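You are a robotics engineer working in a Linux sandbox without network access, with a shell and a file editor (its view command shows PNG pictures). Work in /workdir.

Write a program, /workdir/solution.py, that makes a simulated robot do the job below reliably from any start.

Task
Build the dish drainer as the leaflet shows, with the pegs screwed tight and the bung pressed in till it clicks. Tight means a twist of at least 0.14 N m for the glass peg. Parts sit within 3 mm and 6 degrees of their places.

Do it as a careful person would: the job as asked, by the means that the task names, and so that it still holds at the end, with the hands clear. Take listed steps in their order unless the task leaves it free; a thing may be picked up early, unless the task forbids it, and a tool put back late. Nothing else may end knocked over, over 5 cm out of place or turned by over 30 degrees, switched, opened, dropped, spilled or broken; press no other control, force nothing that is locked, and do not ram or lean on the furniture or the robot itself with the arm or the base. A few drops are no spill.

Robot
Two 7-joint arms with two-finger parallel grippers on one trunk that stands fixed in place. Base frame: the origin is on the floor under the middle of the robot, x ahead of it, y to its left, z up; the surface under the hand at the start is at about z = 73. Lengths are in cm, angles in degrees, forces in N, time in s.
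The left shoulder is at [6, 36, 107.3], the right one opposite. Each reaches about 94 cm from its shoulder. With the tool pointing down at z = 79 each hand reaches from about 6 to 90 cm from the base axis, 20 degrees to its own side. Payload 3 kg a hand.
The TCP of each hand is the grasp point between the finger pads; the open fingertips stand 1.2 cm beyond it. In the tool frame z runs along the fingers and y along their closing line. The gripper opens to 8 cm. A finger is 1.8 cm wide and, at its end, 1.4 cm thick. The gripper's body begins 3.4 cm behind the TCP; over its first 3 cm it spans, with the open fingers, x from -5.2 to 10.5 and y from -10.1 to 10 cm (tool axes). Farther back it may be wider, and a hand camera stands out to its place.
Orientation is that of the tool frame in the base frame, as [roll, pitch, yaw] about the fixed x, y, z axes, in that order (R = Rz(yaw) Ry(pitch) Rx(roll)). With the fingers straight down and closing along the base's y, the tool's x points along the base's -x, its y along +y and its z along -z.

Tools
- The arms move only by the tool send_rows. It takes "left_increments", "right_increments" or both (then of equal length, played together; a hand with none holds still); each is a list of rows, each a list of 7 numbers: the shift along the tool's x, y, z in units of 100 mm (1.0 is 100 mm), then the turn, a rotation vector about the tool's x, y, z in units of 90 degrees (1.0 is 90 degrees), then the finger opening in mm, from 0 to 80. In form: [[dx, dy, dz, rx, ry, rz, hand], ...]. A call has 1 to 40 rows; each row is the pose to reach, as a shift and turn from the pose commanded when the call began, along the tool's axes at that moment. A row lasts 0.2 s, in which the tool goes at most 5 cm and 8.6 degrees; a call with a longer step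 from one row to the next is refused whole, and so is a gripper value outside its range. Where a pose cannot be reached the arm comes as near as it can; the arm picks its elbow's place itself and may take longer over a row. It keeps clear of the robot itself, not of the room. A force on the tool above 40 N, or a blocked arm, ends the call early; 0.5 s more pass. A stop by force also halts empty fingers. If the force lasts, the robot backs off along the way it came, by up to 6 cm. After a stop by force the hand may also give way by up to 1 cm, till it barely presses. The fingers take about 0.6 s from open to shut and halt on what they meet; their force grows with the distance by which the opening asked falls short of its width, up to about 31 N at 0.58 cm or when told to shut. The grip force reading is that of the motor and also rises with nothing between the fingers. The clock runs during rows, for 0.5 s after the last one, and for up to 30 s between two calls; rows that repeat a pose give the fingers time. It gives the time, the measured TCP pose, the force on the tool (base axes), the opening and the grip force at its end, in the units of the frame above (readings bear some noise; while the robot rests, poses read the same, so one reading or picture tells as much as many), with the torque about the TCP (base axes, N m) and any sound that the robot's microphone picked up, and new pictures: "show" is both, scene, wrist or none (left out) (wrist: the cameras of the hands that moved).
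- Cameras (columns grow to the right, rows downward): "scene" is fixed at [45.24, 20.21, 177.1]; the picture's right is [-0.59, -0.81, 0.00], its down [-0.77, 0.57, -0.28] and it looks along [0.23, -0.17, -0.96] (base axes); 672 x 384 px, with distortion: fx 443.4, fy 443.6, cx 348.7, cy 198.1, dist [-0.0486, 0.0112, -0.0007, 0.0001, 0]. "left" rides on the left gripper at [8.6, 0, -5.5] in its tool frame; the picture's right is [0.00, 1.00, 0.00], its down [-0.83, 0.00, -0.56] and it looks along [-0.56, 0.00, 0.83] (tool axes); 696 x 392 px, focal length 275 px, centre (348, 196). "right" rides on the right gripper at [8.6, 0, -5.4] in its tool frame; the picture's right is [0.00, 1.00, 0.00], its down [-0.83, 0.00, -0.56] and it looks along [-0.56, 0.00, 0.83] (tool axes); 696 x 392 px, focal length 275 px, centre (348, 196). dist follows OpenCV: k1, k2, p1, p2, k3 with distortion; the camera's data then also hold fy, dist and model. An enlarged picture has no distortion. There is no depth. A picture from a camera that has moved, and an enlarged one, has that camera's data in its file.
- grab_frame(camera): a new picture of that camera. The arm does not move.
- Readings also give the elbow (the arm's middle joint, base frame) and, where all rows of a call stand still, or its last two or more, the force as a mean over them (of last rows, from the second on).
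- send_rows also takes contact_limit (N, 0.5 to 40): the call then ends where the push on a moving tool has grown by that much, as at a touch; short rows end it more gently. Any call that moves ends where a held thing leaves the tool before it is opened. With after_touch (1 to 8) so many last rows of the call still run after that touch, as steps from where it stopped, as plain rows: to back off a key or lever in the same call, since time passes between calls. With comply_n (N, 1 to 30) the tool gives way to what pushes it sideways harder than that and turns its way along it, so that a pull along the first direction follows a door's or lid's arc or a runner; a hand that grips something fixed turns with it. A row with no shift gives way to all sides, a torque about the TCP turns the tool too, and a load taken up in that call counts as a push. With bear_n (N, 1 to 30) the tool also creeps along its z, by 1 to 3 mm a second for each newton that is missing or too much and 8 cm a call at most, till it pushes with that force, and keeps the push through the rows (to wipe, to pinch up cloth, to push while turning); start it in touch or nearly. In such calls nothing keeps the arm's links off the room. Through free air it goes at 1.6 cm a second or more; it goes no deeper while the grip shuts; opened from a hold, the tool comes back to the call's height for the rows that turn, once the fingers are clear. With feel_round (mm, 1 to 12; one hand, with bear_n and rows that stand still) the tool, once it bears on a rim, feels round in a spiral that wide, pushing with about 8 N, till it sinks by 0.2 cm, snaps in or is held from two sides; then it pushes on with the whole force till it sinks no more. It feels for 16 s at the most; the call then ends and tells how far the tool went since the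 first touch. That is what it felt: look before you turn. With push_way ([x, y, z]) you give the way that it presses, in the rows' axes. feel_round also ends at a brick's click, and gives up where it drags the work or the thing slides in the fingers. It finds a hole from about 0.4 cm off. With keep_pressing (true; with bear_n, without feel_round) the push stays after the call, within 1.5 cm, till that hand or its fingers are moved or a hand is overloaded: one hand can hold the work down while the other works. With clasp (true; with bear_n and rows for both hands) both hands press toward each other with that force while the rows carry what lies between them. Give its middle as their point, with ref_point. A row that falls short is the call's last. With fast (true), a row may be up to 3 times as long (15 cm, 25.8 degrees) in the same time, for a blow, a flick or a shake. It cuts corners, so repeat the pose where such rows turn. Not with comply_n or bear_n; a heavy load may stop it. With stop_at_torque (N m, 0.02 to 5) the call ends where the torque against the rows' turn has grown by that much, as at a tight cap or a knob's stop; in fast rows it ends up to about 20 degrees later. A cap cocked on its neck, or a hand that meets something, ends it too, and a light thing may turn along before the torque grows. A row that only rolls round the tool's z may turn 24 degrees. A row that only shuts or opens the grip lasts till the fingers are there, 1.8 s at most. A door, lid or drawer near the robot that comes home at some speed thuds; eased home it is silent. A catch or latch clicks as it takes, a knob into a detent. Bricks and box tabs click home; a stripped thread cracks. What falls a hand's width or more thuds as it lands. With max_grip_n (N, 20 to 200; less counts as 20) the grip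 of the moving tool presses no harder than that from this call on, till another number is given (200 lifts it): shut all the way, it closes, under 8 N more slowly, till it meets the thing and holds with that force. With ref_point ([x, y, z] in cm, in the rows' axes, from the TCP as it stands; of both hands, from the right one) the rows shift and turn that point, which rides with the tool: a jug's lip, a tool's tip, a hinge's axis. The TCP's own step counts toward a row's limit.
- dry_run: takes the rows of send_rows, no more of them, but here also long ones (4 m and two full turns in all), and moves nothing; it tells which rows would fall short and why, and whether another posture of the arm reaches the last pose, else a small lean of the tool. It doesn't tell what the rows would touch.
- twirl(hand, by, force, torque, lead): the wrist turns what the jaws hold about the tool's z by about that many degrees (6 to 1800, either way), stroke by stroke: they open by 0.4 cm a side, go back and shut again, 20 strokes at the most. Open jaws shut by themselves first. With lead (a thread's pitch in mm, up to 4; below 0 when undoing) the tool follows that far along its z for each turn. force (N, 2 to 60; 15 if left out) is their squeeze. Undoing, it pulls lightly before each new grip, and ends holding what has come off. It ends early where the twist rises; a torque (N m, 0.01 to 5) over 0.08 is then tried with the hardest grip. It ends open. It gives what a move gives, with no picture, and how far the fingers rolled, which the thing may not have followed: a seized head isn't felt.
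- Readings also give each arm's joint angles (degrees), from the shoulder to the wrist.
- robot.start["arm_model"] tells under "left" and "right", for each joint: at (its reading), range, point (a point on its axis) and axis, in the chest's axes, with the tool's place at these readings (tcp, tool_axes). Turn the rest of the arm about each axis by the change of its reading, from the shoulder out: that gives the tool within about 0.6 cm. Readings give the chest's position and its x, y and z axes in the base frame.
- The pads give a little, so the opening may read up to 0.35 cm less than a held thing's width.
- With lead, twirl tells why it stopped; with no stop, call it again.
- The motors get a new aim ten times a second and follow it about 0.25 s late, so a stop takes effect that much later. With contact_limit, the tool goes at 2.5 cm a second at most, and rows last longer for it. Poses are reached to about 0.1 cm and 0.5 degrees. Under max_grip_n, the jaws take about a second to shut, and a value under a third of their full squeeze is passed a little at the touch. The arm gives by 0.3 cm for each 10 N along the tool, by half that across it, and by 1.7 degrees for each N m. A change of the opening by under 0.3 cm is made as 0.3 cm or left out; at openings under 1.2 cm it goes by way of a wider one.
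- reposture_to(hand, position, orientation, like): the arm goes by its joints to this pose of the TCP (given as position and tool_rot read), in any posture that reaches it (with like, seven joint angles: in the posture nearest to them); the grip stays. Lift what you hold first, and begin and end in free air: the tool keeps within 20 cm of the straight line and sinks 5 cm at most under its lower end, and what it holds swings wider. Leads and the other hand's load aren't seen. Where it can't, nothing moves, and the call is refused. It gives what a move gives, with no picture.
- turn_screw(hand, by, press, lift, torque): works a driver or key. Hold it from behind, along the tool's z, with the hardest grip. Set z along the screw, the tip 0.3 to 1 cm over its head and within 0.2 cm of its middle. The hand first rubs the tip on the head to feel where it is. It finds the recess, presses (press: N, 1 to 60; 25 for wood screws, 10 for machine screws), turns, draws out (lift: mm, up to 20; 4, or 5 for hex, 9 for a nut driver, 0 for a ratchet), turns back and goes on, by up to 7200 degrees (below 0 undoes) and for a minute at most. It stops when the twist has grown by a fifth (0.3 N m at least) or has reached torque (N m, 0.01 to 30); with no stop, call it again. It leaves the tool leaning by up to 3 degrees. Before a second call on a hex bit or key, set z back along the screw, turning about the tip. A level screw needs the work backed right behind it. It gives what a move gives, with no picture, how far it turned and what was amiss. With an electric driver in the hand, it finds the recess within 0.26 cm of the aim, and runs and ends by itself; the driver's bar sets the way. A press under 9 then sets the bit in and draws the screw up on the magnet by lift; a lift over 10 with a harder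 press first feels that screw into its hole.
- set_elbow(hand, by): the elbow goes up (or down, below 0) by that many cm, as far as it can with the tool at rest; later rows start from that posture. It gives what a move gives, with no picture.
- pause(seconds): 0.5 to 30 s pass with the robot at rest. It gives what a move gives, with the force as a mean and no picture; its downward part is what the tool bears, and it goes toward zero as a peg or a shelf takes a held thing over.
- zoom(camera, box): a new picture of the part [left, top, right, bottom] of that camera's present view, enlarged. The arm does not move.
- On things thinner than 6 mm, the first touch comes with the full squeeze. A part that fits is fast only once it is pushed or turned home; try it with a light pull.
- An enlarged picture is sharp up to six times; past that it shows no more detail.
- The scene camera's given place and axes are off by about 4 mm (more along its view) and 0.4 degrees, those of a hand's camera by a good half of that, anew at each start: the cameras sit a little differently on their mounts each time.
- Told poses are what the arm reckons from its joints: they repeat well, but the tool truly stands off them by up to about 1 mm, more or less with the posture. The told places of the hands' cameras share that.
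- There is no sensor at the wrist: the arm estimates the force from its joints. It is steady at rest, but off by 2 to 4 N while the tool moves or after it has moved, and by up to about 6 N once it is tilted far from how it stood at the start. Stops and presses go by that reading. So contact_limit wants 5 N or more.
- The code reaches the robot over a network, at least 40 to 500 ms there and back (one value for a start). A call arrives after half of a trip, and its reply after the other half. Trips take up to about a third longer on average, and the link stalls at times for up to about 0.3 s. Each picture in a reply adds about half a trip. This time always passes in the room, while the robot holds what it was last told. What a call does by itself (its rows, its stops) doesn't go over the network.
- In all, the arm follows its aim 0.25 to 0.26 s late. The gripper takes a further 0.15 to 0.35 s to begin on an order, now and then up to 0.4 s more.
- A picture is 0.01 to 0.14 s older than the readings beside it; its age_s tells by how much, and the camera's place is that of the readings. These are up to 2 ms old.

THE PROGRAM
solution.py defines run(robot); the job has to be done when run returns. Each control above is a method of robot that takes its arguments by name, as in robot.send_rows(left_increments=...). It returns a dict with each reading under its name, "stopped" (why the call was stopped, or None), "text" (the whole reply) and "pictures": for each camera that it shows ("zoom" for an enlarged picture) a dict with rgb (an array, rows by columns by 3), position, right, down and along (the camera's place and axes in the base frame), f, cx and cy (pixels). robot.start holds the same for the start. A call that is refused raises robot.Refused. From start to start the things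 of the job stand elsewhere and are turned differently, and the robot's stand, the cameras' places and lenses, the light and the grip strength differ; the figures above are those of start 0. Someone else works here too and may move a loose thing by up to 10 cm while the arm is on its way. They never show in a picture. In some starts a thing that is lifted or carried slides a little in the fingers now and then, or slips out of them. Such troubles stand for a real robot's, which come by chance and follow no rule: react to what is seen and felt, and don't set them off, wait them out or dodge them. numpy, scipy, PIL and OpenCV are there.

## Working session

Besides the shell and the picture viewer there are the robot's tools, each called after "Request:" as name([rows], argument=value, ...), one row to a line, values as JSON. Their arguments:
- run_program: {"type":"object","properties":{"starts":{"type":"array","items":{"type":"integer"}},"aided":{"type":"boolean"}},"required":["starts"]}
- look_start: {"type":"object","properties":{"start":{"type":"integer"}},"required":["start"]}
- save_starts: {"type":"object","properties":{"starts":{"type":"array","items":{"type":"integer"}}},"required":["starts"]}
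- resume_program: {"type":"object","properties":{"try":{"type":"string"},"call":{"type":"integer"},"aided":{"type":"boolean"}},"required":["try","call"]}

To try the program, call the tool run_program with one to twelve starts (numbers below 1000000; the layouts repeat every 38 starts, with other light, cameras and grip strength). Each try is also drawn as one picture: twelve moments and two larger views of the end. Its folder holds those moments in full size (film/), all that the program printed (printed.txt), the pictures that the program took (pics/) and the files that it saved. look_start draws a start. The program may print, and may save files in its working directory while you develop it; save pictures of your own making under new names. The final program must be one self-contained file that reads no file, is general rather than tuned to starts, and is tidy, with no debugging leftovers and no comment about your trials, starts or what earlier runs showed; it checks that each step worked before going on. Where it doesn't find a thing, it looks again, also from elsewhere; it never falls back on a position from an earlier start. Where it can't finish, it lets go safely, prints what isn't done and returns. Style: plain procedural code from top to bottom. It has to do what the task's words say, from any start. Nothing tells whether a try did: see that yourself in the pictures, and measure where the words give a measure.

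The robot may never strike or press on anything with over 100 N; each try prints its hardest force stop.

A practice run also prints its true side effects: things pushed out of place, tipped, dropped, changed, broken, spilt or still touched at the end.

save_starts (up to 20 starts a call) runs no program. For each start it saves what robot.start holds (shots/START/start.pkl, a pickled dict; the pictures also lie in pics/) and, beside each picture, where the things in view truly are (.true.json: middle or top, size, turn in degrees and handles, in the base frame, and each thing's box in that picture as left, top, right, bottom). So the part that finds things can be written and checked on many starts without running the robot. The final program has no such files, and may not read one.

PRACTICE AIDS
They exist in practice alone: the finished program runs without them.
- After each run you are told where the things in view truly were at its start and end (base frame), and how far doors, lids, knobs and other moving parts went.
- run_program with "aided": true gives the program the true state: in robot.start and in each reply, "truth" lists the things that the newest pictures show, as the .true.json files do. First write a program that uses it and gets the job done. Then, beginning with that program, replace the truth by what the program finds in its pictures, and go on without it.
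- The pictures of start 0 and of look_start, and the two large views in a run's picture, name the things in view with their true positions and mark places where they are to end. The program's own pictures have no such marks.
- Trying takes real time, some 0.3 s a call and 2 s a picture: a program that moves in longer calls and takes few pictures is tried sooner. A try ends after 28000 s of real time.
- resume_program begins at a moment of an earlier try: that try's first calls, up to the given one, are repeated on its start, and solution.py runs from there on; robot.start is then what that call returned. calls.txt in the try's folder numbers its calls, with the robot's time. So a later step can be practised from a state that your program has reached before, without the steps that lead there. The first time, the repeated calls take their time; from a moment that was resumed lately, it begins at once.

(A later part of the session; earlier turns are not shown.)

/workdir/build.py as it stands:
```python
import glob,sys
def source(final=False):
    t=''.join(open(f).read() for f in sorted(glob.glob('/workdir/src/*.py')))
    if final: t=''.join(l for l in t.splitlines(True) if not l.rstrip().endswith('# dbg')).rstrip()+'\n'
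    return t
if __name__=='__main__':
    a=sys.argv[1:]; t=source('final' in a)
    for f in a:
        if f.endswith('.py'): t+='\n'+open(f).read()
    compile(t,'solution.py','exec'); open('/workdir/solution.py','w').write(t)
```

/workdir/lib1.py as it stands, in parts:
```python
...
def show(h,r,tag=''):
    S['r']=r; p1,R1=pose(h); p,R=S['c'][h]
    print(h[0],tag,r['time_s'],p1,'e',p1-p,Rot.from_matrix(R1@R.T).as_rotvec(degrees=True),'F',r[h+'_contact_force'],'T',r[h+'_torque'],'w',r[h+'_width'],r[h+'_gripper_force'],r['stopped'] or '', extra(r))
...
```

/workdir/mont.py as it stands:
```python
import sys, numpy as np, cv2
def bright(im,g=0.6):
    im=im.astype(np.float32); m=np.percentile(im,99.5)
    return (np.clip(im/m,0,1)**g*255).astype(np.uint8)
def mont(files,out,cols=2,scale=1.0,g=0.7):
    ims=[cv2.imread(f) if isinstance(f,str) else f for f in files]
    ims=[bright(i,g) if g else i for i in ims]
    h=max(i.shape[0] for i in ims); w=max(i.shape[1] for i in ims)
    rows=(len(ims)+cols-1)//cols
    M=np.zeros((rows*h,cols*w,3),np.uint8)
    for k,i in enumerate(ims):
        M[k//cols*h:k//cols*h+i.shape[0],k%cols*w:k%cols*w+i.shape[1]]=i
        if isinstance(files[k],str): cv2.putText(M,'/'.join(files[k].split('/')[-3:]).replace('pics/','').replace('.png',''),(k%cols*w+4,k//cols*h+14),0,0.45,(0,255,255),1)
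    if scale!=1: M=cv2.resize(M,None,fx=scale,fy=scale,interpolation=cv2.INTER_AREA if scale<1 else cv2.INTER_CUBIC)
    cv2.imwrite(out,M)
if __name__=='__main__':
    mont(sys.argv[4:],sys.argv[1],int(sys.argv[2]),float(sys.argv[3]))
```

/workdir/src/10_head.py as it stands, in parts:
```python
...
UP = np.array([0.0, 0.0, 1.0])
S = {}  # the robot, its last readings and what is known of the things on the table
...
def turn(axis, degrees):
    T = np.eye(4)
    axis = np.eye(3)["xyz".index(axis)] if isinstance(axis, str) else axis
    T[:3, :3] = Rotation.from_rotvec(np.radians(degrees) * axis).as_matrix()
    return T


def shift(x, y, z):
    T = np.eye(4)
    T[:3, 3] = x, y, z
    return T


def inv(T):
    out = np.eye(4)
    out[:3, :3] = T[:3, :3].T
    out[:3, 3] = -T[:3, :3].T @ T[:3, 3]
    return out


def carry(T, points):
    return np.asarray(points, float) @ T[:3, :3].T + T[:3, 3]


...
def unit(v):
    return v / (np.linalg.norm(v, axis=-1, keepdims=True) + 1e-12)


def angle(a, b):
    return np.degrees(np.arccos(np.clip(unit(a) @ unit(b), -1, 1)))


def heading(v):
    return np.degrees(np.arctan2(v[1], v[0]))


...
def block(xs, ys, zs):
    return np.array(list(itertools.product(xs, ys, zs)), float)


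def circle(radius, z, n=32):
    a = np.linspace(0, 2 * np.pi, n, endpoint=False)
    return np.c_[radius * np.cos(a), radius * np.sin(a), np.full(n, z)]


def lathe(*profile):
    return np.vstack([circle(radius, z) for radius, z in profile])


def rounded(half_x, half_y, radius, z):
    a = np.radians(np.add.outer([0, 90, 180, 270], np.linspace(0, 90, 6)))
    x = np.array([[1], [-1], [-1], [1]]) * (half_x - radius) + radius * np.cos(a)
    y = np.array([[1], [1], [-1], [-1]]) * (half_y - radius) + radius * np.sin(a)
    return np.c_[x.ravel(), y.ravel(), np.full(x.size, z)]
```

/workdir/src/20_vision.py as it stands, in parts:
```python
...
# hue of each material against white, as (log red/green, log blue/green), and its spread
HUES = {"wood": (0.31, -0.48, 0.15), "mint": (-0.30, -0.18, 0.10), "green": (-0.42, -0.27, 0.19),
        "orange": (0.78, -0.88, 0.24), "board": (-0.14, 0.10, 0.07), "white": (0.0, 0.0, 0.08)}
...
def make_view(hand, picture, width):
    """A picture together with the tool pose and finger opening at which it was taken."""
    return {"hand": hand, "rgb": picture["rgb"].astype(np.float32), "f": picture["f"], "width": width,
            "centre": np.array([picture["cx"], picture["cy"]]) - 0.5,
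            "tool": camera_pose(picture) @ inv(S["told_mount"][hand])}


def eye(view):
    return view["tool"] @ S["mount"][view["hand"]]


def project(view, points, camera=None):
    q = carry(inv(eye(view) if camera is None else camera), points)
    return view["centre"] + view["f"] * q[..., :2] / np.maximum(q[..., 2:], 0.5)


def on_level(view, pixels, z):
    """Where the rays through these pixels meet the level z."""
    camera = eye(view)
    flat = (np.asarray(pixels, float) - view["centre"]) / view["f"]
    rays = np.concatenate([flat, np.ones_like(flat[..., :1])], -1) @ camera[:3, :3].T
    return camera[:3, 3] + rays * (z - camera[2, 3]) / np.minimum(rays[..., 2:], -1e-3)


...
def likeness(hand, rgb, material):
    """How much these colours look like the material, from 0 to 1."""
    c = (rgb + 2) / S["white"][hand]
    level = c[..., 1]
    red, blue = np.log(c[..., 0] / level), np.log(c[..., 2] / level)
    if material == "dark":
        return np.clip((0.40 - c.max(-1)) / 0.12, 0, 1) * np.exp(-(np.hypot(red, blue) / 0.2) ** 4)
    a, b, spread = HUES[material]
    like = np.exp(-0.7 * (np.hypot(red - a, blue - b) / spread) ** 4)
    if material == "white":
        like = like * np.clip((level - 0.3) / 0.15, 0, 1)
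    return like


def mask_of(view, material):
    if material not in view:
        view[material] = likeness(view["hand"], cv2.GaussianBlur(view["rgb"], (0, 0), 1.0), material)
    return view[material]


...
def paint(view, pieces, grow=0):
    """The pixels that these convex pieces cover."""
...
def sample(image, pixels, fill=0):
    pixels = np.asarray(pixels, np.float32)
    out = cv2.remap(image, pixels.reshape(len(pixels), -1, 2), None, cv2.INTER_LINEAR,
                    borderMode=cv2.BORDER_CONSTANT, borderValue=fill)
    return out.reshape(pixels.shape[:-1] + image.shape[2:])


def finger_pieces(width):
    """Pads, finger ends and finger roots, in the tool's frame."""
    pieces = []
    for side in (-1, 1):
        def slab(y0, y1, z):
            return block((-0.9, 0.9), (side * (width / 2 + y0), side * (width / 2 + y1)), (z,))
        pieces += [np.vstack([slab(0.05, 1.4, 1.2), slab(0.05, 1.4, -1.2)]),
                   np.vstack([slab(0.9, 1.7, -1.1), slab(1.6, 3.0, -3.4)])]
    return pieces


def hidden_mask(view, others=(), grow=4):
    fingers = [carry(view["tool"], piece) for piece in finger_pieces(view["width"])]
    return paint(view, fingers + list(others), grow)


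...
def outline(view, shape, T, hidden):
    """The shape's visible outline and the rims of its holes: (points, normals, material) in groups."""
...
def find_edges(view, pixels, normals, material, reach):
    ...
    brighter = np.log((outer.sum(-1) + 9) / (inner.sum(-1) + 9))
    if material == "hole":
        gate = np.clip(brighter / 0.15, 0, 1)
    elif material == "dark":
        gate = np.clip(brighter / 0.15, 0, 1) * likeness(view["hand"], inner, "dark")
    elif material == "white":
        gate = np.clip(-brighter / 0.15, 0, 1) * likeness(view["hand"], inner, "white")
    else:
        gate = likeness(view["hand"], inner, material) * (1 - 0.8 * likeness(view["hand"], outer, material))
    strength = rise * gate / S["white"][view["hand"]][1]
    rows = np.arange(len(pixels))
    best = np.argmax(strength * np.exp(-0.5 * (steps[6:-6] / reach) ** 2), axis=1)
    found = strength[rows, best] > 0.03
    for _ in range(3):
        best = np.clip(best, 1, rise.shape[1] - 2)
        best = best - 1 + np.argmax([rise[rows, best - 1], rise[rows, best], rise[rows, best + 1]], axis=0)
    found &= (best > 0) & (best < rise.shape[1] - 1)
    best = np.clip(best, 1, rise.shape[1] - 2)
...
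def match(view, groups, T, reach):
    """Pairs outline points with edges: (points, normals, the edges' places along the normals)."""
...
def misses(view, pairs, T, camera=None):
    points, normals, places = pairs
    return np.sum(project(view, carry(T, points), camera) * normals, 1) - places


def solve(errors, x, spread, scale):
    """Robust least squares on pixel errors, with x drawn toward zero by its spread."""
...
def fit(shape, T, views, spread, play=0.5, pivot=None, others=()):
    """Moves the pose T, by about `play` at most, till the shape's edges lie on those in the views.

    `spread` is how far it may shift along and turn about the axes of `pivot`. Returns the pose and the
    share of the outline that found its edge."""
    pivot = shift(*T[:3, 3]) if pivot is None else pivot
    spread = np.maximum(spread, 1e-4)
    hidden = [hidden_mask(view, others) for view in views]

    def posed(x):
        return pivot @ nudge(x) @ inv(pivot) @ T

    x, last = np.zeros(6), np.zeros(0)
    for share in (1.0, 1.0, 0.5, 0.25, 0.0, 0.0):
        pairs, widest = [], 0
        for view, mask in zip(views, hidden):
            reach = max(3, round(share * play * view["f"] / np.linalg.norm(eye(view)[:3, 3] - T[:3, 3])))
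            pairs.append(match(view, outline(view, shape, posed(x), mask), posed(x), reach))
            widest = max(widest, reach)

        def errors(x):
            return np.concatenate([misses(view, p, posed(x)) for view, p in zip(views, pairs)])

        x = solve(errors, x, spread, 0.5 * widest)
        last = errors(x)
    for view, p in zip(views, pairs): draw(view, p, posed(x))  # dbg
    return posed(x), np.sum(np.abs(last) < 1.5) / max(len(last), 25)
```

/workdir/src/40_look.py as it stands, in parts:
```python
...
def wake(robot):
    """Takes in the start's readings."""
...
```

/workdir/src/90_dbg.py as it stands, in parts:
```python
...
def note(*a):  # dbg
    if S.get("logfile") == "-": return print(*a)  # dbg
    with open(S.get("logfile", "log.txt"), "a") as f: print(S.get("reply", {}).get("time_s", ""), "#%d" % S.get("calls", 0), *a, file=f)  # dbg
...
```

View /workdir/v/a.png

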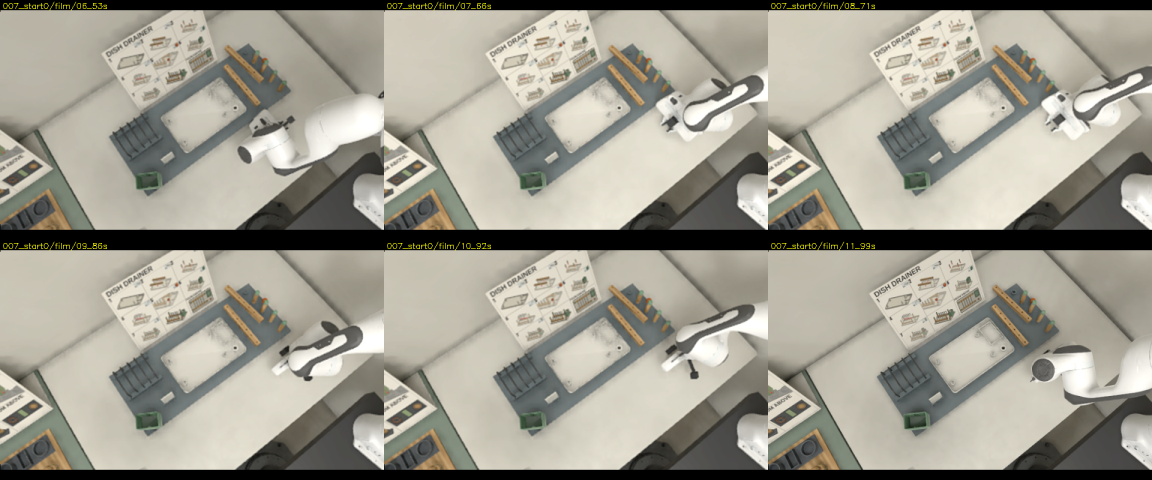

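```bash
cd /workdir
ls runs/007_start8/pics | grep png | tr '\n' ' '; f() { ls runs/007_start$1/pics/*zoom.png | sed -n "$2p"; }; python3 mont.py v/a.png 3 0.72 $(f 8 8) $(f 8 9) $(f 8 10) $(f 8 18) $(f 8 19) $(f 8 20) $(f 15 21) $(f 13 10) $(f 13 11)
```

```text
000_left.png 000_right.png 000_scene.png 003_zoom.png 006_zoom.png 008_zoom.png 009_zoom.png 010_zoom.png 012_zoom.png 014_zoom.png 017_zoom.png 019_zoom.png 022_zoom.png 024_zoom.png 028_zoom.png 030_zoom.png 031_zoom.png 032_zoom.png 034_zoom.png 036_zoom.png 039_zoom.png 041_zoom.png 044_zoom.png 046_zoom.png 
```

View /workdir/v/a.png

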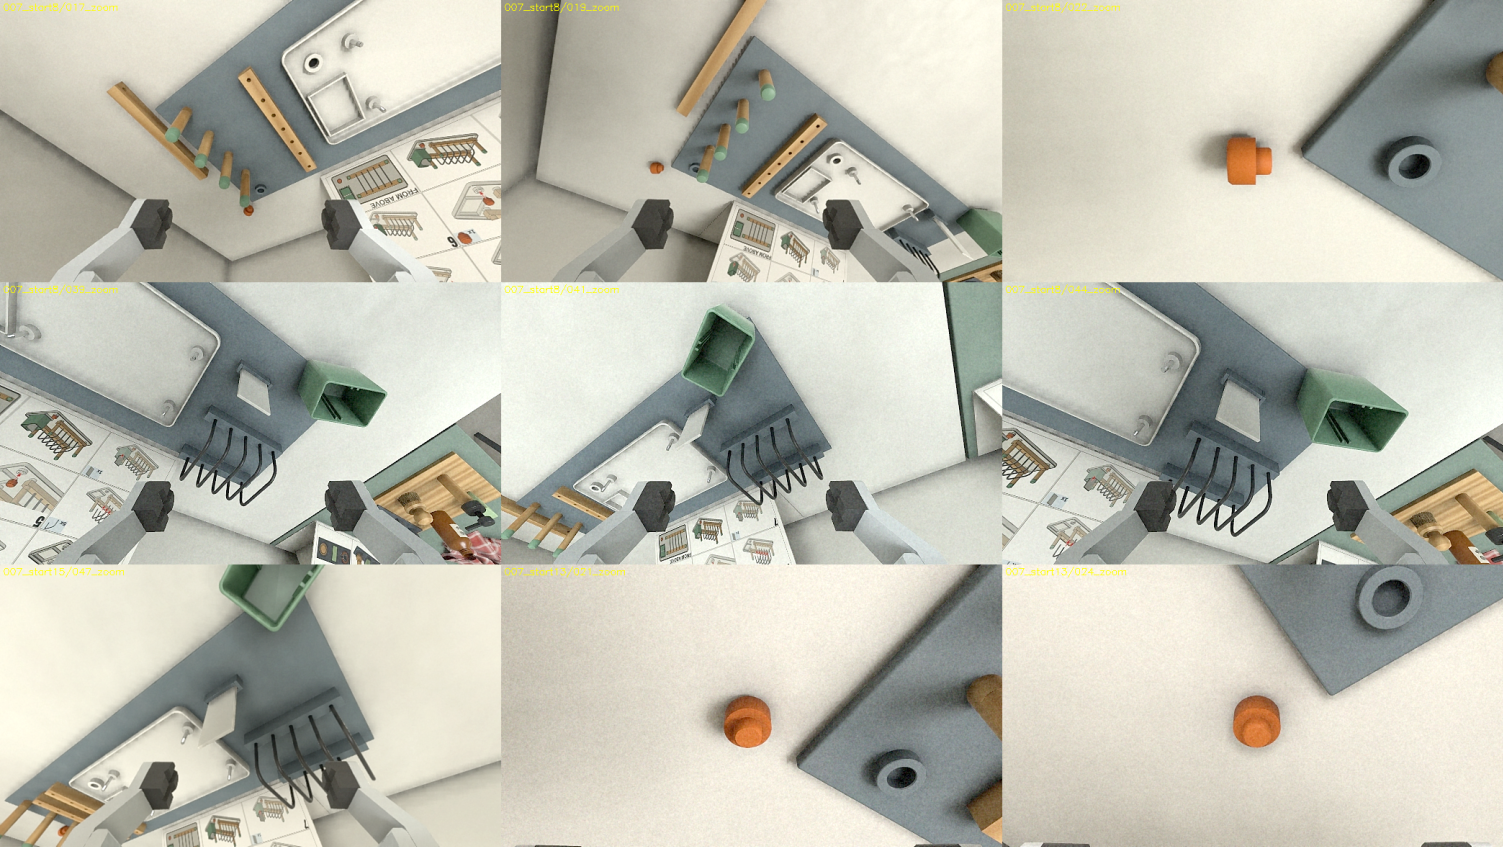

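```bash
cd /workdir
cat > src/15_parts.py <<'E'


# ---------------------------------------------------------------- the kit
# A part's frame has z up as it is fitted, and its origin in the middle of its underside. The base's frame
# has x toward the leaflet and y toward the hoops; its origin lies on the parts board.

BOARD_THICKNESS, TRAY_FLOOR = 1.0, 0.8
STUD_X, STUD_Y, STUD_TOP, BOSS_TOP = 5.5, (-6.8, 13.8), 4.5, 1.6
RAIL_TOP = BOSS_TOP + 2.0
HOOP_HOLES = (-6.4, -3.2, 0.0, 3.2, 6.4)
DRAIN = (-5.8, -12.2, 1.57)
FRAME = (2.83, -11.98)
BOARD = block((-14, 16), (-38, 38), (-BOARD_THICKNESS, 0))
TABLE = block((-43, 38), (-60, 60), (-BOARD_THICKNESS,))
WALL_Y = -63.0

BASE = {"pieces": [(np.vstack([rounded(9.5, 16.0, 1.38, z) for z in (0.53, 1.73)]), "white")],
        "rims": [(circle(0.72, DRAIN[2]) + (DRAIN[0], DRAIN[1], 0), UP, "hole")]}


def hoop_pieces(half=5.5, height=8.23, bend=2.0, rod=0.285):
    path = [(half, 0.0, 0.0)] + [(half - bend + bend * np.cos(a), height - bend + bend * np.sin(a), a)
                                 for a in np.radians(np.linspace(0, 90, 5))]
    path += [(-x, z, np.pi - a) for x, z, a in path[::-1]]
    ring = circle(rod, 0, 12)
    rings = [np.c_[x + ring[:, 0] * np.cos(a), ring[:, 1], z + ring[:, 0] * np.sin(a)] for x, z, a in path]
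    return [(np.vstack(rings[i:i + 2]), "dark") for i in range(len(rings) - 1)]


def rail_holes():
    top = [(circle(0.32, 2.0) + (x, 0, 0), UP, "hole") for x in HOOP_HOLES + (-10.3, 10.3)]
    return top + [(circle(0.32, 0.0) + (x, 0, 0), -UP, "hole") for x in (-10.3, 10.3)]


# rests: the turns from upright in which the part stays put; twins: how many turns about z look alike
UPRIGHT, FLIPPED = np.eye(4), turn("x", 180)
KIT = {
    "rail": {"count": 2, "twins": 2, "rests": [UPRIGHT, turn("x", 90), FLIPPED], "rims": rail_holes(),
             "pieces": [(block((-11.5, 11.5), (-1.1, 1.1), (0, 2.0)), "wood")]},
    "peg": {"count": 4, "twins": 24, "rests": [UPRIGHT, turn("y", 90)],
            "pieces": [(lathe((0.9, 0), (0.9, 7.22)), "wood"),
                       (lathe((0.93, 7.22), (0.93, 8.28), (0.79, 8.6)), "mint")]},
    "hoop": {"count": 5, "twins": 2, "rests": [UPRIGHT, turn("x", 90)], "pieces": hoop_pieces()},
    "bung": {"count": 1, "twins": 24, "rests": [UPRIGHT, turn("y", 90), FLIPPED],
             "pieces": [(lathe((0.63, 0), (0.70, 0.77)), "orange"),
                        (lathe((1.2, 0.77), (1.2, 2.0), (1.05, 2.2)), "orange")]},
    "holder": {"count": 1, "twins": 2, "rests": [UPRIGHT, turn("x", 90), turn("y", 90), FLIPPED],
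               "rims": [(rounded(3.92, 2.52, 0.1, 9.0), UP, "hole")],
               "pieces": [(np.vstack([rounded(4.2, 2.8, 0.35, z) for z in (0, 9.0)]), "green")]},
    "divider": {"count": 1, "twins": 2, "rests": [UPRIGHT, turn("x", 90)],
                "pieces": [(block((-2.45, 2.45), (-0.2, 0.2), (0, 10.4)), "pale")]},
}


def corners_of(kind):
    return np.vstack([corners for corners, _ in KIT[kind]["pieces"]])


def middle_of(kind):
    return (corners_of(kind).min(0) + corners_of(kind).max(0)) / 2


def pieces_of(part):
    return [carry(part["pose"], corners) for corners, _ in KIT[part["kind"]]["pieces"]]


def centre_of(part):
    return carry(part["pose"], middle_of(part["kind"]))


def resting(kind, rest, x, y, level):
    """The pose of a part that lies turned by `rest` on that level, with its middle over (x, y)."""
    T = rest @ shift(*-middle_of(kind))
    return shift(x, y, level - carry(T, corners_of(kind))[:, 2].min()) @ T
E
python3 - <<'E'
import re
p='/workdir/src/20_vision.py'; t=open(p).read()
t=t.replace('''    else:
        gate = likeness(view["hand"], inner, material) * (1''','''    elif material == "pale":
        gate = likeness(view["hand"], inner, "white")
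    else:
        gate = likeness(view["hand"], inner, material) * (1''')
t=t.replace('''        pieces += [np.vstack([slab(0.05, 1.4, 1.2), slab(0.05, 1.4, -1.2)]),
                   np.vstack([slab(0.9, 1.7, -1.1), slab(1.6, 3.0, -3.4)])]''','''        pieces += [np.vstack([slab(0.05, 1.4, 1.2), slab(0.05, 1.4, -0.6)]),
                   np.vstack([slab(0.8, 1.5, -0.6), slab(1.5, 3.0, -3.4)])]''')
t=t.replace('''    Returns the pose and the''','XX')
t=t.replace('''    return posed(x), np.sum(np.abs(last) < 1.5) / max(len(last), 25)''','''    return posed(x), np.sum(np.abs(last) < 1.5) / max(len(last), 25)''')
open(p,'w').write(t)
E
cat > src/45_find.py <<'E'


# ---------------------------------------------------------------- finding the parts

def specks(kind, count=70):
    """Points spread through the part, many of them near its ends, and the material of each."""
    chance = np.random.default_rng(0)
    pieces = KIT[kind]["pieces"]
    sizes = np.array([np.linalg.norm(np.ptp(corners, axis=0)) for corners, _ in pieces])
    groups = []
    for (corners, material), size in zip(pieces, sizes):
        n = int(round(count * size / sizes.sum()))
        a, b = corners[chance.integers(len(corners), size=(2, n))]
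        points = a + chance.beta(0.4, 0.4, (n, 1)) * (b - a)
        points += (corners.mean(0) - points) * np.minimum(0.2 / np.ptp(corners, axis=0), 0.5)
        groups.append((points - middle_of(kind), material))
    return groups


def evidence(view, material, others):
    """For each pixel, from -1 to 1, whether it speaks against or for the material; nan where it can't tell."""
    if material == "pale":
        like = mask_of(view, "white") * paint(view, [carry(S["base"], BOARD * (0.97, 0.99, 0))])
        like *= 1 - paint(view, [carry(S["base"], BASE["pieces"][0][0])], 2)
        against = 1 - mask_of(view, "white")
    else:
        like = mask_of(view, material)
        against = 0.3 + 0.7 * np.maximum(mask_of(view, "board"), mask_of(view, "white"))
    like = np.clip(1.5 * like, 0, 1)
    image = (like - against * (1 - like)) * (1 - paint(view, others, 1))
    return np.where(hidden_mask(view) > 0, np.nan, image).astype(np.float32)


def poses_of(kind, rest, x):
    """Poses from rows of: the middle's place, a lean about x and y, a yaw."""
    T = np.tile(np.eye(4), (len(x), 1, 1))
    lean = Rotation.from_rotvec(x[:, 3:6] * (1, 1, 0), degrees=True)
    T[:, :3, :3] = (lean * Rotation.from_rotvec(x[:, 3:6] * (0, 0, 1), degrees=True)).as_matrix() @ rest[:3, :3]
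    T[:, :3, 3] = x[:, :3]
    return T


def agreement(groups, T, views, images):
    """How well the pictures bear out each of the poses T, from -1 to 1."""
    total, seen, count = 0, 0, sum(len(points) for points, _ in groups)
    for view, image in zip(views, images):
        for points, material in groups:
            world = points @ T[:, :3, :3].transpose(0, 2, 1) + T[:, None, :3, 3]
            values = sample(image[material], np.clip(project(view, world), -9, 999), np.nan)
            total, seen = total + np.nansum(values, 1), seen + np.isfinite(values).sum(1)
    return total / np.maximum(seen + 0.15 * (count * len(views) - seen), count * min(len(views), 1.5))


def search(kind, views, others=(), near=None):
    """Poses, best first, at which the part's colours fill the places where the views would show it."""
    chance = np.random.default_rng(len(others))
    groups = specks(kind)
    images = [{m: evidence(view, m, others) for m in {m for _, m in groups}} for view in views]
    levels = S["base"][2, 3] + np.array([-BOARD_THICKNESS, 0, TRAY_FLOOR])
    found = []
    for rest in KIT[kind]["rests"]:
        height = carry(resting(kind, rest, 0, 0, 0), middle_of(kind))[2]

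        def merit(x):
            value = agreement(groups, poses_of(kind, rest, x), views, images)
            gap = np.abs(x[:, 2:3] - height - levels).min(1)
            return value - 0.004 * np.hypot(x[:, 3], x[:, 4]) - 0.04 * gap - np.maximum(levels[0] + height - x[:, 2], 0)

        guesses = [np.zeros((0, 6))]
        for (view, image), (points, material) in itertools.product(zip(views, images), groups):
            pixels = np.argwhere(np.nan_to_num(image[material]) > 0.6)[:, ::-1]
            if len(pixels) > 5:
                x = np.zeros((60 * len(points), 6))
                x[:, 5] = chance.uniform(-180, 180, len(x))
                arm = np.einsum("nij,nj->ni", poses_of(kind, rest, x)[:, :3, :3], chance.choice(points, len(x)))
                z = chance.choice(levels, len(x)) + height + arm[:, 2]
                x[:, :3] = on_level(view, chance.choice(pixels, len(x)), z[:, None]) - arm
                guesses.append(x)
        x = np.vstack(guesses)
        local = carry(inv(S["base"]), x[:, :3])
        keep = (np.abs(local[:, 1]) < TABLE[:, 1].max()) & ((local[:, 0] < 19) | (np.abs(local[:, 1]) > 22))
        x = x[keep if near is None else keep & (np.linalg.norm(x[:, :2] - near[:2], axis=1) < near[2])]
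        if len(x):
            x = x[np.argsort(-merit(x))[:30]]
            for scale in 0.8 ** np.arange(12):
                steps = chance.normal(size=(len(x), 30, 6)) * scale * np.array([0.6, 0.6, 0.3, 3, 3, 8])
                steps *= chance.random(steps.shape) < 0.6
                steps[:, 0] = 0
                tried = x[:, None] + steps
                values = merit(tried.reshape(-1, 6)).reshape(len(x), -1)
                x = tried[np.arange(len(x)), values.argmax(1)]
            poses = poses_of(kind, rest, x) @ shift(*-middle_of(kind))
            chosen = []
            for i in np.argsort(-values.max(1)):
                if len(chosen) < 3 and all(apart(kind, poses[i], poses[j]) > 0.8 for j in chosen):
                    chosen.append(i)
            found += [(values[i].max(), poses[i]) for i in chosen]
    return sorted(found, key=lambda pair: -pair[0])


def twins_of(kind):
    return np.array([turn("z", 360 * k / KIT[kind]["twins"]) for k in range(KIT[kind]["twins"])])


def apart(kind, A, B):
    """How far, at the most, a point of the part lies from its like, between two poses."""
    corners = corners_of(kind)
    if KIT[kind]["twins"] > 2:
        corners = corners * (0, 0, 1)
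    return min(np.linalg.norm(carry(A, corners) - carry(B @ twin, corners), axis=1).max()
               for twin in twins_of(kind)[:2])


def refit(kind, pose, views, play=0.6, others=(), firm=False):
    """Fits a part that stands or lies somewhere; with `firm`, its height and tilt are nearly known."""
    spread = (1, 1, 0.03, 0.3, 0.3, 10) if firm else (1, 1, 0.5, 6, 6, 10)
    return fit(KIT[kind], pose, views, spread, play, shift(*carry(pose, middle_of(kind))), others)


def marks_seen(kind, pose, views):
    """From -1 to 1, whether the holes that this pose would show are there."""
    shape = {"pieces": [], "rims": KIT[kind].get("rims", ())}
    found = np.concatenate([np.abs(misses(v, match(v, outline(v, shape, pose, hidden_mask(v)), pose, 3), pose)) < 1.5
                            for v in views])
    return (2 * found.sum() - len(found)) / max(len(found), 30 * len(views))


def find(kind, views, known=(), near=None):
    """The pose of one more part of this kind in the views, or None."""
    others = [piece for part in known for piece in pieces_of(part)]
    colours = {material for _, material in KIT[kind]["pieces"]}
    alike = [piece for part in known if KIT[part["kind"]]["pieces"][0][1] in colours for piece in pieces_of(part)]
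    guesses = search(kind, views, alike, near)
    best, merit = None, 0.8
    for value, guess in guesses:
        if value > max(0.25, guesses[0][0] - 0.2):
            pose, quality = refit(kind, guess, views, 0.6, others if kind != "hoop" else ())
            total = value + quality + 0.5 * marks_seen(kind, pose, views)
            note("   guess", kind, "%.2f %.2f %.2f" % (value, quality, total), carry(pose, middle_of(kind)), pose[:3, 2]) if S.get("verbose") else 0  # dbg
            clash = any(np.linalg.norm(centre_of(part) - carry(pose, middle_of(kind))) < 1 for part in known)
            if total > merit and quality > 0.35 and not clash:
                best, merit = pose, total
    note("find", kind, "%.2f" % merit, *((carry(best, middle_of(kind)), best[:3, 2], "yaw %.1f" % heading(best[:3, 0])) if best is not None else ()))  # dbg
    return best
E
cat > t10.py <<'E'
import build,glob,json,pickle,mont,geo,sys,time
exec(build.source())
class R: pass
def load(run,s):
    r=R(); r.start=pickle.load(open(f'shots/{s}/start.pkl','rb')); wake(r); S['logfile']='-'
    S.update(pickle.load(open(f'runs/{run}_start{s}/state.pkl','rb')))
    S['base']=shift(*S['base'][:3,3])@turn('z',heading(S['base'][:3,0]))
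    f=sorted(glob.glob(f'runs/{run}_start{s}/pics/*zoom.png'))
    return [make_view('right' if i<11 else 'left',geo.load(x),8.) for i,x in enumerate(f)]
def truth(s):
    T={}
    for c in ('scene','left','right'):
        d=json.load(open(f'shots/{s}/pics/000_{c}.true.json'))
        for t in d['things']: T[(t['name'],tuple(t['centre']))]=t
    return list(T.values())
if __name__=='__main__':
  for s in map(int,sys.argv[1:]):
    V=load('007',s); tr=truth(s); S['logfile']='/dev/null'; t0=time.time(); out=[]
    for kinds,views in ((('peg','rail','bung'),V[7:9]),(('bung',),V[9:11]),(('holder','hoop','divider'),V[17:19])):
        known=[]
        for kind in kinds:
            for k in range(KIT[kind]['count']):
                T=find(kind,views,known)
                if T is None: out.append(kind+' MISSING'); continue
                p={'kind':kind,'pose':T}; known.append(p); c=centre_of(p)
                t=min((t for t in tr if kind in t['name']),key=lambda t:np.linalg.norm(c-t['centre']))
                e=c-t['centre']; tl=angle(UP,T[:3,2])
                bad=np.abs(e).max()>.35 or abs(tl-t['tilt'])>4
                out.append((kind+' %s t%.0f/%d'%(e,tl,t['tilt'])) if bad else '%s %.2f'%(kind[:2],np.linalg.norm(e[:2])))
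    print(s,'%.0fs'%(time.time()-t0),'; '.join(out))
E
python3 t10.py 0 8 13 15
```

```text
0 24s pe 0.17; pe 0.18; pe 0.14; peg [ 4.36  5.49 -3.94] t91/0; ra 0.17; rail [-0.07  0.02  0.25] t8/0; bung MISSING; bung [-0.    0.12  0.69] t179/0; ho 0.14; hoop [-7.06 -1.43 -1.96] t5/0; hoop [-5.56  0.46 -0.89] t6/0; hoop [-2.49  0.11 -1.76] t5/0; hoop MISSING; hoop MISSING; divider [-0.12 -0.13  0.84] t5/2
8 20s pe 0.14; peg [-3.23 -6.85 -3.41] t88/0; pe 0.05; peg [ 0.05 -7.27 -3.31] t90/0; rail [-0.05 -0.03 -0.  ] t7/0; ra 0.16; bung [ 0.35 -0.21 -0.07] t90/90; bu 0.05; ho 0.12; ho 0.01; ho 0.01; ho 0.01; ho 0.03; ho 0.03; di 0.13
13 22s pe 0.12; pe 0.19; peg [ 1.04  6.52 -2.21] t90/0; peg [-1.46  6.54 -2.2 ] t89/0; rail [-0.13 -0.11  0.27] t97/0; rail MISSING; bung [ 0.05 -0.1  -0.21] t84/180; bu 0.08; ho 0.02; ho 0.10; ho 0.08; ho 0.10; ho 0.09; hoop MISSING; di 0.14
15 24s peg [ 0.13  0.03 -0.41] t1/0; peg [ 0.05  0.06 -0.36] t1/0; pe 0.04; peg [ 1.7   6.62 -2.93] t93/0; rail [-0.01 -0.01 -0.19] t6/0; ra 0.08; bung [ 0.02 -0.19  0.01] t178/90; bu 0.05; ho 0.30; ho 0.12; ho 0.10; ho 0.13; ho 0.09; hoop [-2.36  0.07 -1.67] t8/0; di 0.24
```

```bash
cd /workdir && cat > t11.py <<'E'
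from t10 import *
def ev(v,m,o=()):
    e=evidence(v,m,o); im=np.dstack([np.nan_to_num(e,nan=0)*127+128]*3); im[np.isnan(e)]=(120,0,0); return im.astype(np.uint8)
def raw(v): return np.clip(v["rgb"] * 190 / S["white"][v["hand"]][1], 0, 255).astype(np.uint8)[:, :, ::-1]
if __name__=='__main__':
  V=load('007',0); ims=[raw(V[17]),ev(V[17],'dark'),ev(V[18],'dark'),raw(V[8]),ev(V[8],'wood'),ev(V[8],'mint')]
  V=load('007',13); ims+=[raw(V[7]),ev(V[7],'wood'),ev(V[7],'mint')]
  mont.mont(ims,'v/a.png',3,.72,0)
E
python3 t11.py
```

```text
(no output)
```

View /workdir/v/a.png

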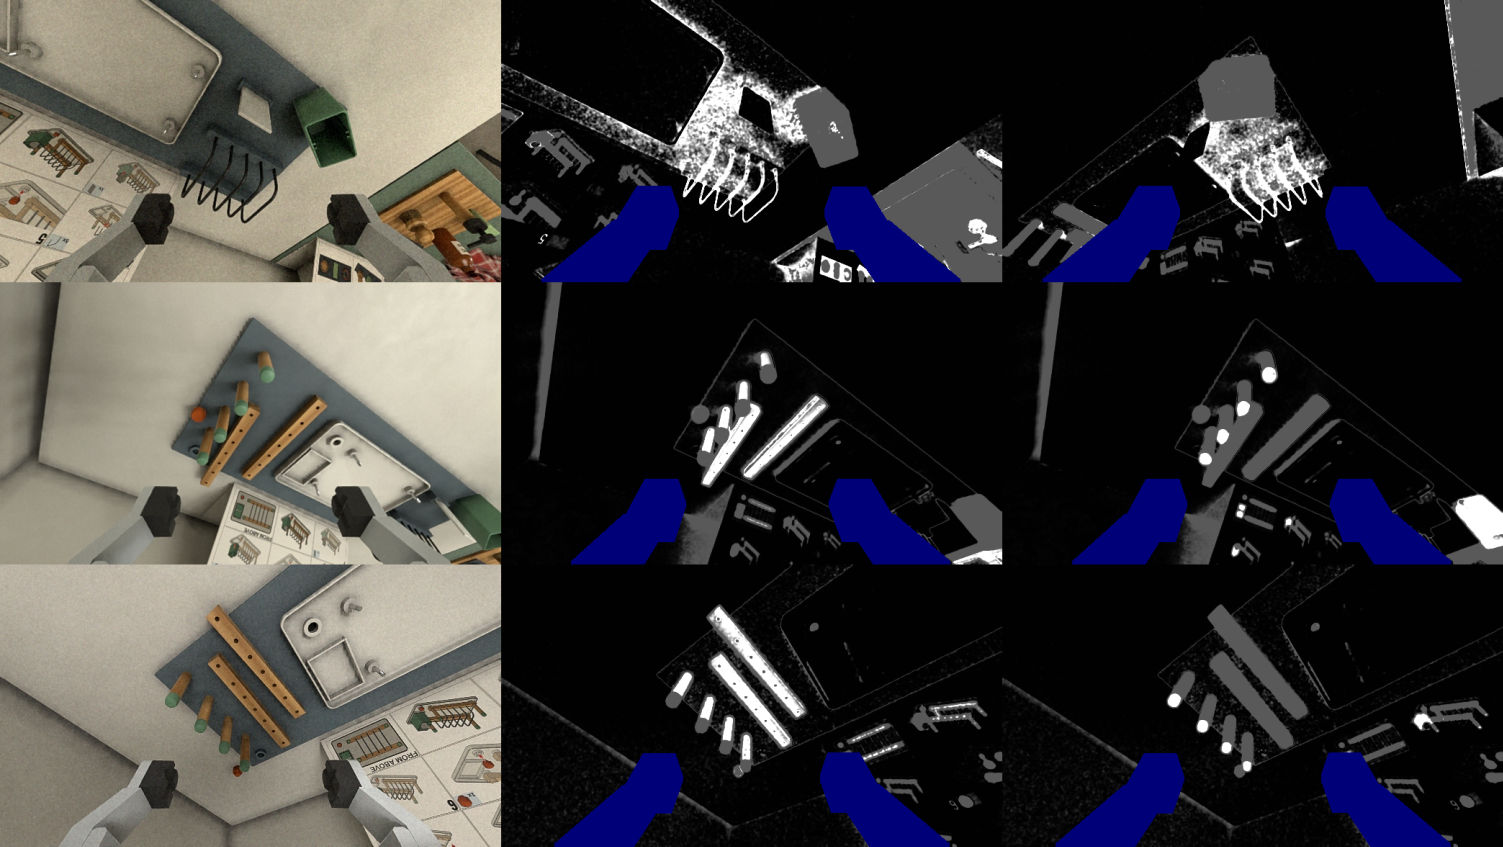

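```bash
cd /workdir && python3 - <<'E'
p='src/20_vision.py'; t=open(p).read()
t=t.replace('"wood": (0.31, -0.48, 0.15)','"wood": (0.32, -0.50, 0.20)')
t=t.replace('''        view[material] = likeness(view["hand"], cv2.GaussianBlur(view["rgb"], (0, 0), 1.0), material)
''','''        rgb = cv2.GaussianBlur(view["rgb"], (0, 0), 0.8)
        view[material] = likeness(view["hand"], rgb, material)
        if material == "dark":  # a rod is darker than what lies on both sides of it, a shadow is not
            around = cv2.morphologyEx(rgb.sum(2), cv2.MORPH_CLOSE, np.ones((int(view["f"] / 40) * 2 + 1,) * 2))
            view[material] *= np.clip((0.8 - rgb.sum(2) / (around + 1)) / 0.2, 0, 1)
''')
t=t.replace('''        return np.clip((0.40 - c.max(-1)) / 0.12, 0, 1) * np.exp(-(np.hypot(red, blue) / 0.2) ** 4)''','''        return np.clip((0.45 - c.max(-1)) / 0.15, 0, 1) * np.exp(-(np.hypot(red, blue) / 0.25) ** 4)''')
t=t.replace('''    x, last = np.zeros(6), np.zeros(0)
    for share in (1.0, 1.0, 0.5, 0.25, 0.0, 0.0):
        pairs, widest = [], 0
        for view, mask in zip(views, hidden):
            reach = max(3, round(share * play * view["f"] / np.linalg.norm(eye(view)[:3, 3] - T[:3, 3])))
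            pairs.append(match(view, outline(view, shape, posed(x), mask), posed(x), reach))
            widest = max(widest, reach)

        def errors(x):
            return np.concatenate([misses(view, p, posed(x)) for view, p in zip(views, pairs)])

        x = solve(errors, x, spread, 0.5 * widest)
        last = errors(x)
''','''    def errors(x):
        return np.concatenate([misses(view, p, posed(x)) for view, p in zip(views, pairs)])

    x = np.zeros(6)
    scale = np.mean([view["f"] / np.linalg.norm(eye(view)[:3, 3] - pivot[:3, 3]) for view in views])
    for share in (1.0, 1.0, 0.5, 0.25, 0.0, 0.0):
        reach = round(max(3, max(share * play, 0.08) * scale))
        pairs = [match(view, outline(view, shape, posed(x), mask), posed(x), reach)
                 for view, mask in zip(views, hidden)]
        x = solve(errors, x, spread, 0.5 * reach)
    last = errors(x)
''')
t=t.replace('np.sum(np.abs(last) < 1.5) / max(len(last), 25)','np.sum(np.abs(last) < max(1.2, 0.05 * scale)) / max(len(last), 15)')
open(p,'w').write(t)
p='src/45_find.py'; t=open(p).read()
t=t.replace('against = 0.3 + 0.7 * np.maximum','against = 0.15 + 0.85 * np.maximum')
a=t.index('def agreement'); b=t.index('def search')
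t=t[:a]+'''def agreement(groups, T, views, images):
    """How well the pictures bear out each of the poses T, from -1 to 1; each material has to show."""
    shares = []
    for points, material in groups:
        world = points @ T[:, :3, :3].transpose(0, 2, 1) + T[:, None, :3, 3]
        values = np.hstack([sample(image[material], np.clip(project(view, world), -9, 999), np.nan)
                            for view, image in zip(views, images)])
        seen = np.isfinite(values).sum(1)
        weight = np.maximum(seen + 0.15 * (values.shape[1] - seen), len(points) * min(len(views), 1.5))
        shares.append(np.nansum(values, 1) / weight)
    return (np.mean(shares, 0) + np.min(shares, 0)) / 2


'''+t[b:]
a=t.index('    groups = []\n    for (corners, material), size'); b=t.index('def evidence')
t=t[:a]+'''    groups = {}
    for (corners, material), size in zip(pieces, sizes):
        n = int(round(count * size / sizes.sum()))
        a, b = corners[chance.integers(len(corners), size=(2, n))]
        points = a + chance.beta(0.4, 0.4, (n, 1)) * (b - a)
        points += (corners.mean(0) - points) * np.minimum(0.2 / np.ptp(corners, axis=0), 0.5)
        groups.setdefault(material, []).append(points - middle_of(kind))
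    return [(np.vstack(points), material) for material, points in groups.items()]


'''+t[b:]
a=t.index('def refit'); b=t.index('def marks_seen')
t=t[:a]+'''def levelled(kind, pose):
    """The nearest pose, with the same middle, in which the part would rest on a level top."""
    up = pose[2, :3]
    if KIT[kind]["twins"] > 2 and abs(up[2]) < 0.7:
        up = unit(up * (1, 1, 0))
    else:
        up = np.sign(up) * (np.abs(up) == np.abs(up).max())
    up, middle = pose[:3, :3] @ up, carry(pose, middle_of(kind))
    return shift(*middle) @ turn(unit(np.cross(up, UP)), angle(up, UP)) @ shift(*-middle) @ pose


def refit(kind, pose, views, play=0.6, others=()):
    """Fits a part that stands or lies somewhere: level, unless a tilt suits the views clearly better."""
    pivot = shift(*carry(pose, middle_of(kind)))
    level, quality = fit(KIT[kind], levelled(kind, pose), views, (1, 1, 0.2, 0, 0, 10), play, pivot, others)
    if quality < 0.9:
        tilted, better = fit(KIT[kind], pose, views, (1, 1, 0.3, 6, 6, 10), play, pivot, others)
        if better > quality + 0.1:
            return tilted, better
    return level, quality


'''+t[b:]
open(p,'w').write(t)
p='t10.py'; t=open(p).read(); t=t.replace("('peg','rail','bung')","('rail','peg','bung')"); open(p,'w').write(t)
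E
python3 t10.py 0 8 & python3 t10.py 13 15; wait
```

```text
0 20s rail [-0.07  0.02  0.26] t7/0; ra 0.18; pe 0.18; pe 0.16; pe 0.15; pe 0.17; bung [-0.2   0.16  0.52] t0/0; bung [-0.    0.12  0.69] t180/0; ho 0.10; ho 0.12; ho 0.11; ho 0.11; hoop MISSING; hoop MISSING; di 0.28
8 25s ra 0.12; rail [-0.06 -0.02  0.01] t7/0; peg [ 0.16  0.04 -0.36] t0/0; peg [ 0.08  0.06 -0.52] t0/0; pe 0.03; pe 0.04; bu 0.39; bu 0.04; ho 0.04; ho 0.01; ho 0.00; ho 0.02; hoop MISSING; hoop MISSING; di 0.13
13 23s ra 0.13; ra 0.13; pe 0.17; pe 0.08; pe 0.12; pe 0.13; bung [-0.02 -0.09 -0.14] t86/180; bu 0.09; ho 0.04; ho 0.08; hoop [ -8.88 -45.64  -3.71] t85/0; ho 0.10; ho 0.08; ho 0.10; di 0.18
15 23s ra 0.06; ra 0.05; peg [ 0.18  0.03 -0.53] t0/0; peg [ 0.07  0.06 -0.5 ] t0/0; peg [ 0.03  0.02 -0.41] t0/0; peg [-0.02  0.02 -0.38] t0/0; bung [-0.11 -0.08 -0.26] t0/90; bu 0.05; ho 0.17; ho 0.10; ho 0.10; ho 0.10; ho 0.13; hoop MISSING; di 0.15
```

```bash
cd /workdir && cat > t12.py <<'E'
from t11 import *
def crop(v,c,r=70,k=3):
    u=project(v,np.array(c)).astype(int); im=cv2.copyMakeBorder(v.get('dbg',raw(v)),r,r,r,r,0); return cv2.resize(im[u[1]:u[1]+2*r,u[0]:u[0]+2*r],(420,420),interpolation=cv2.INTER_CUBIC)
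V=load('007',0); S['verbose']=1
T=find('bung',V[9:11]); 
for v in V: v.pop('dbg',None)
refit('bung',T,V[9:11]); ims=[crop(v,T[:3,3]) for v in V[9:11]]
known=[]
for k in range(5):
    S['verbose']=k>2; T=find('hoop',V[17:19],known)
    if T is not None: known.append({'kind':'hoop','pose':T})
for v in V: v.pop('dbg',None)
for p in known: refit('hoop',p['pose'],V[17:19])
ims+=[crop(v,(79,26,79),80) for v in V[17:18]]
V=load('007',15); S['verbose']=0
for k in range(4): T,q=refit('peg',shift(66+5.8*k,-40,74),V[7:9]); print(T[:3,3],q)
ims+=[crop(v,(75,-40,78),90) for v in V[7:9]]
mont.mont(ims,'v/a.png',3,1,0)
E
python3 t12.py
```

```text
   guess bung 0.97 0.85 1.83 [ 75.4  -38.58  75.79] [-0.  0. -1.]
   guess bung 0.96 0.83 1.80 [ 75.4  -38.58  75.23] [ 0. -0.  1.]
   guess bung 0.90 0.49 1.39 [ 75.6  -38.63  75.51] [-0.93  0.3   0.23]
   guess bung 0.90 0.47 1.37 [ 75.14 -38.62  75.55] [ 0.96  0.2  -0.18]
   guess bung 0.90 0.49 1.38 [ 75.36 -38.54  75.23] [ 0.75 -0.66  0.  ]
find bung 1.83 [ 75.4  -38.58  75.79] [-0.  0. -1.] yaw 89.5
find hoop 1.45 [79.52 20.22 78.67] [-0. -0.  1.] yaw -179.8
find hoop 1.28 [79.46 33.01 78.72] [0. 0. 1.] yaw 0.1
find hoop 1.25 [79.52 23.4  78.64] [-0. -0.  1.] yaw -179.7
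find hoop 0.80
find hoop 0.80
[ 65.95 -39.97  73.79] 0.8095238095238095
[ 71.79 -39.98  73.79] 0.75
[ 77.61 -39.94  73.75] 0.775
[ 83.5  -39.97  73.67] 0.8157894736842105
```

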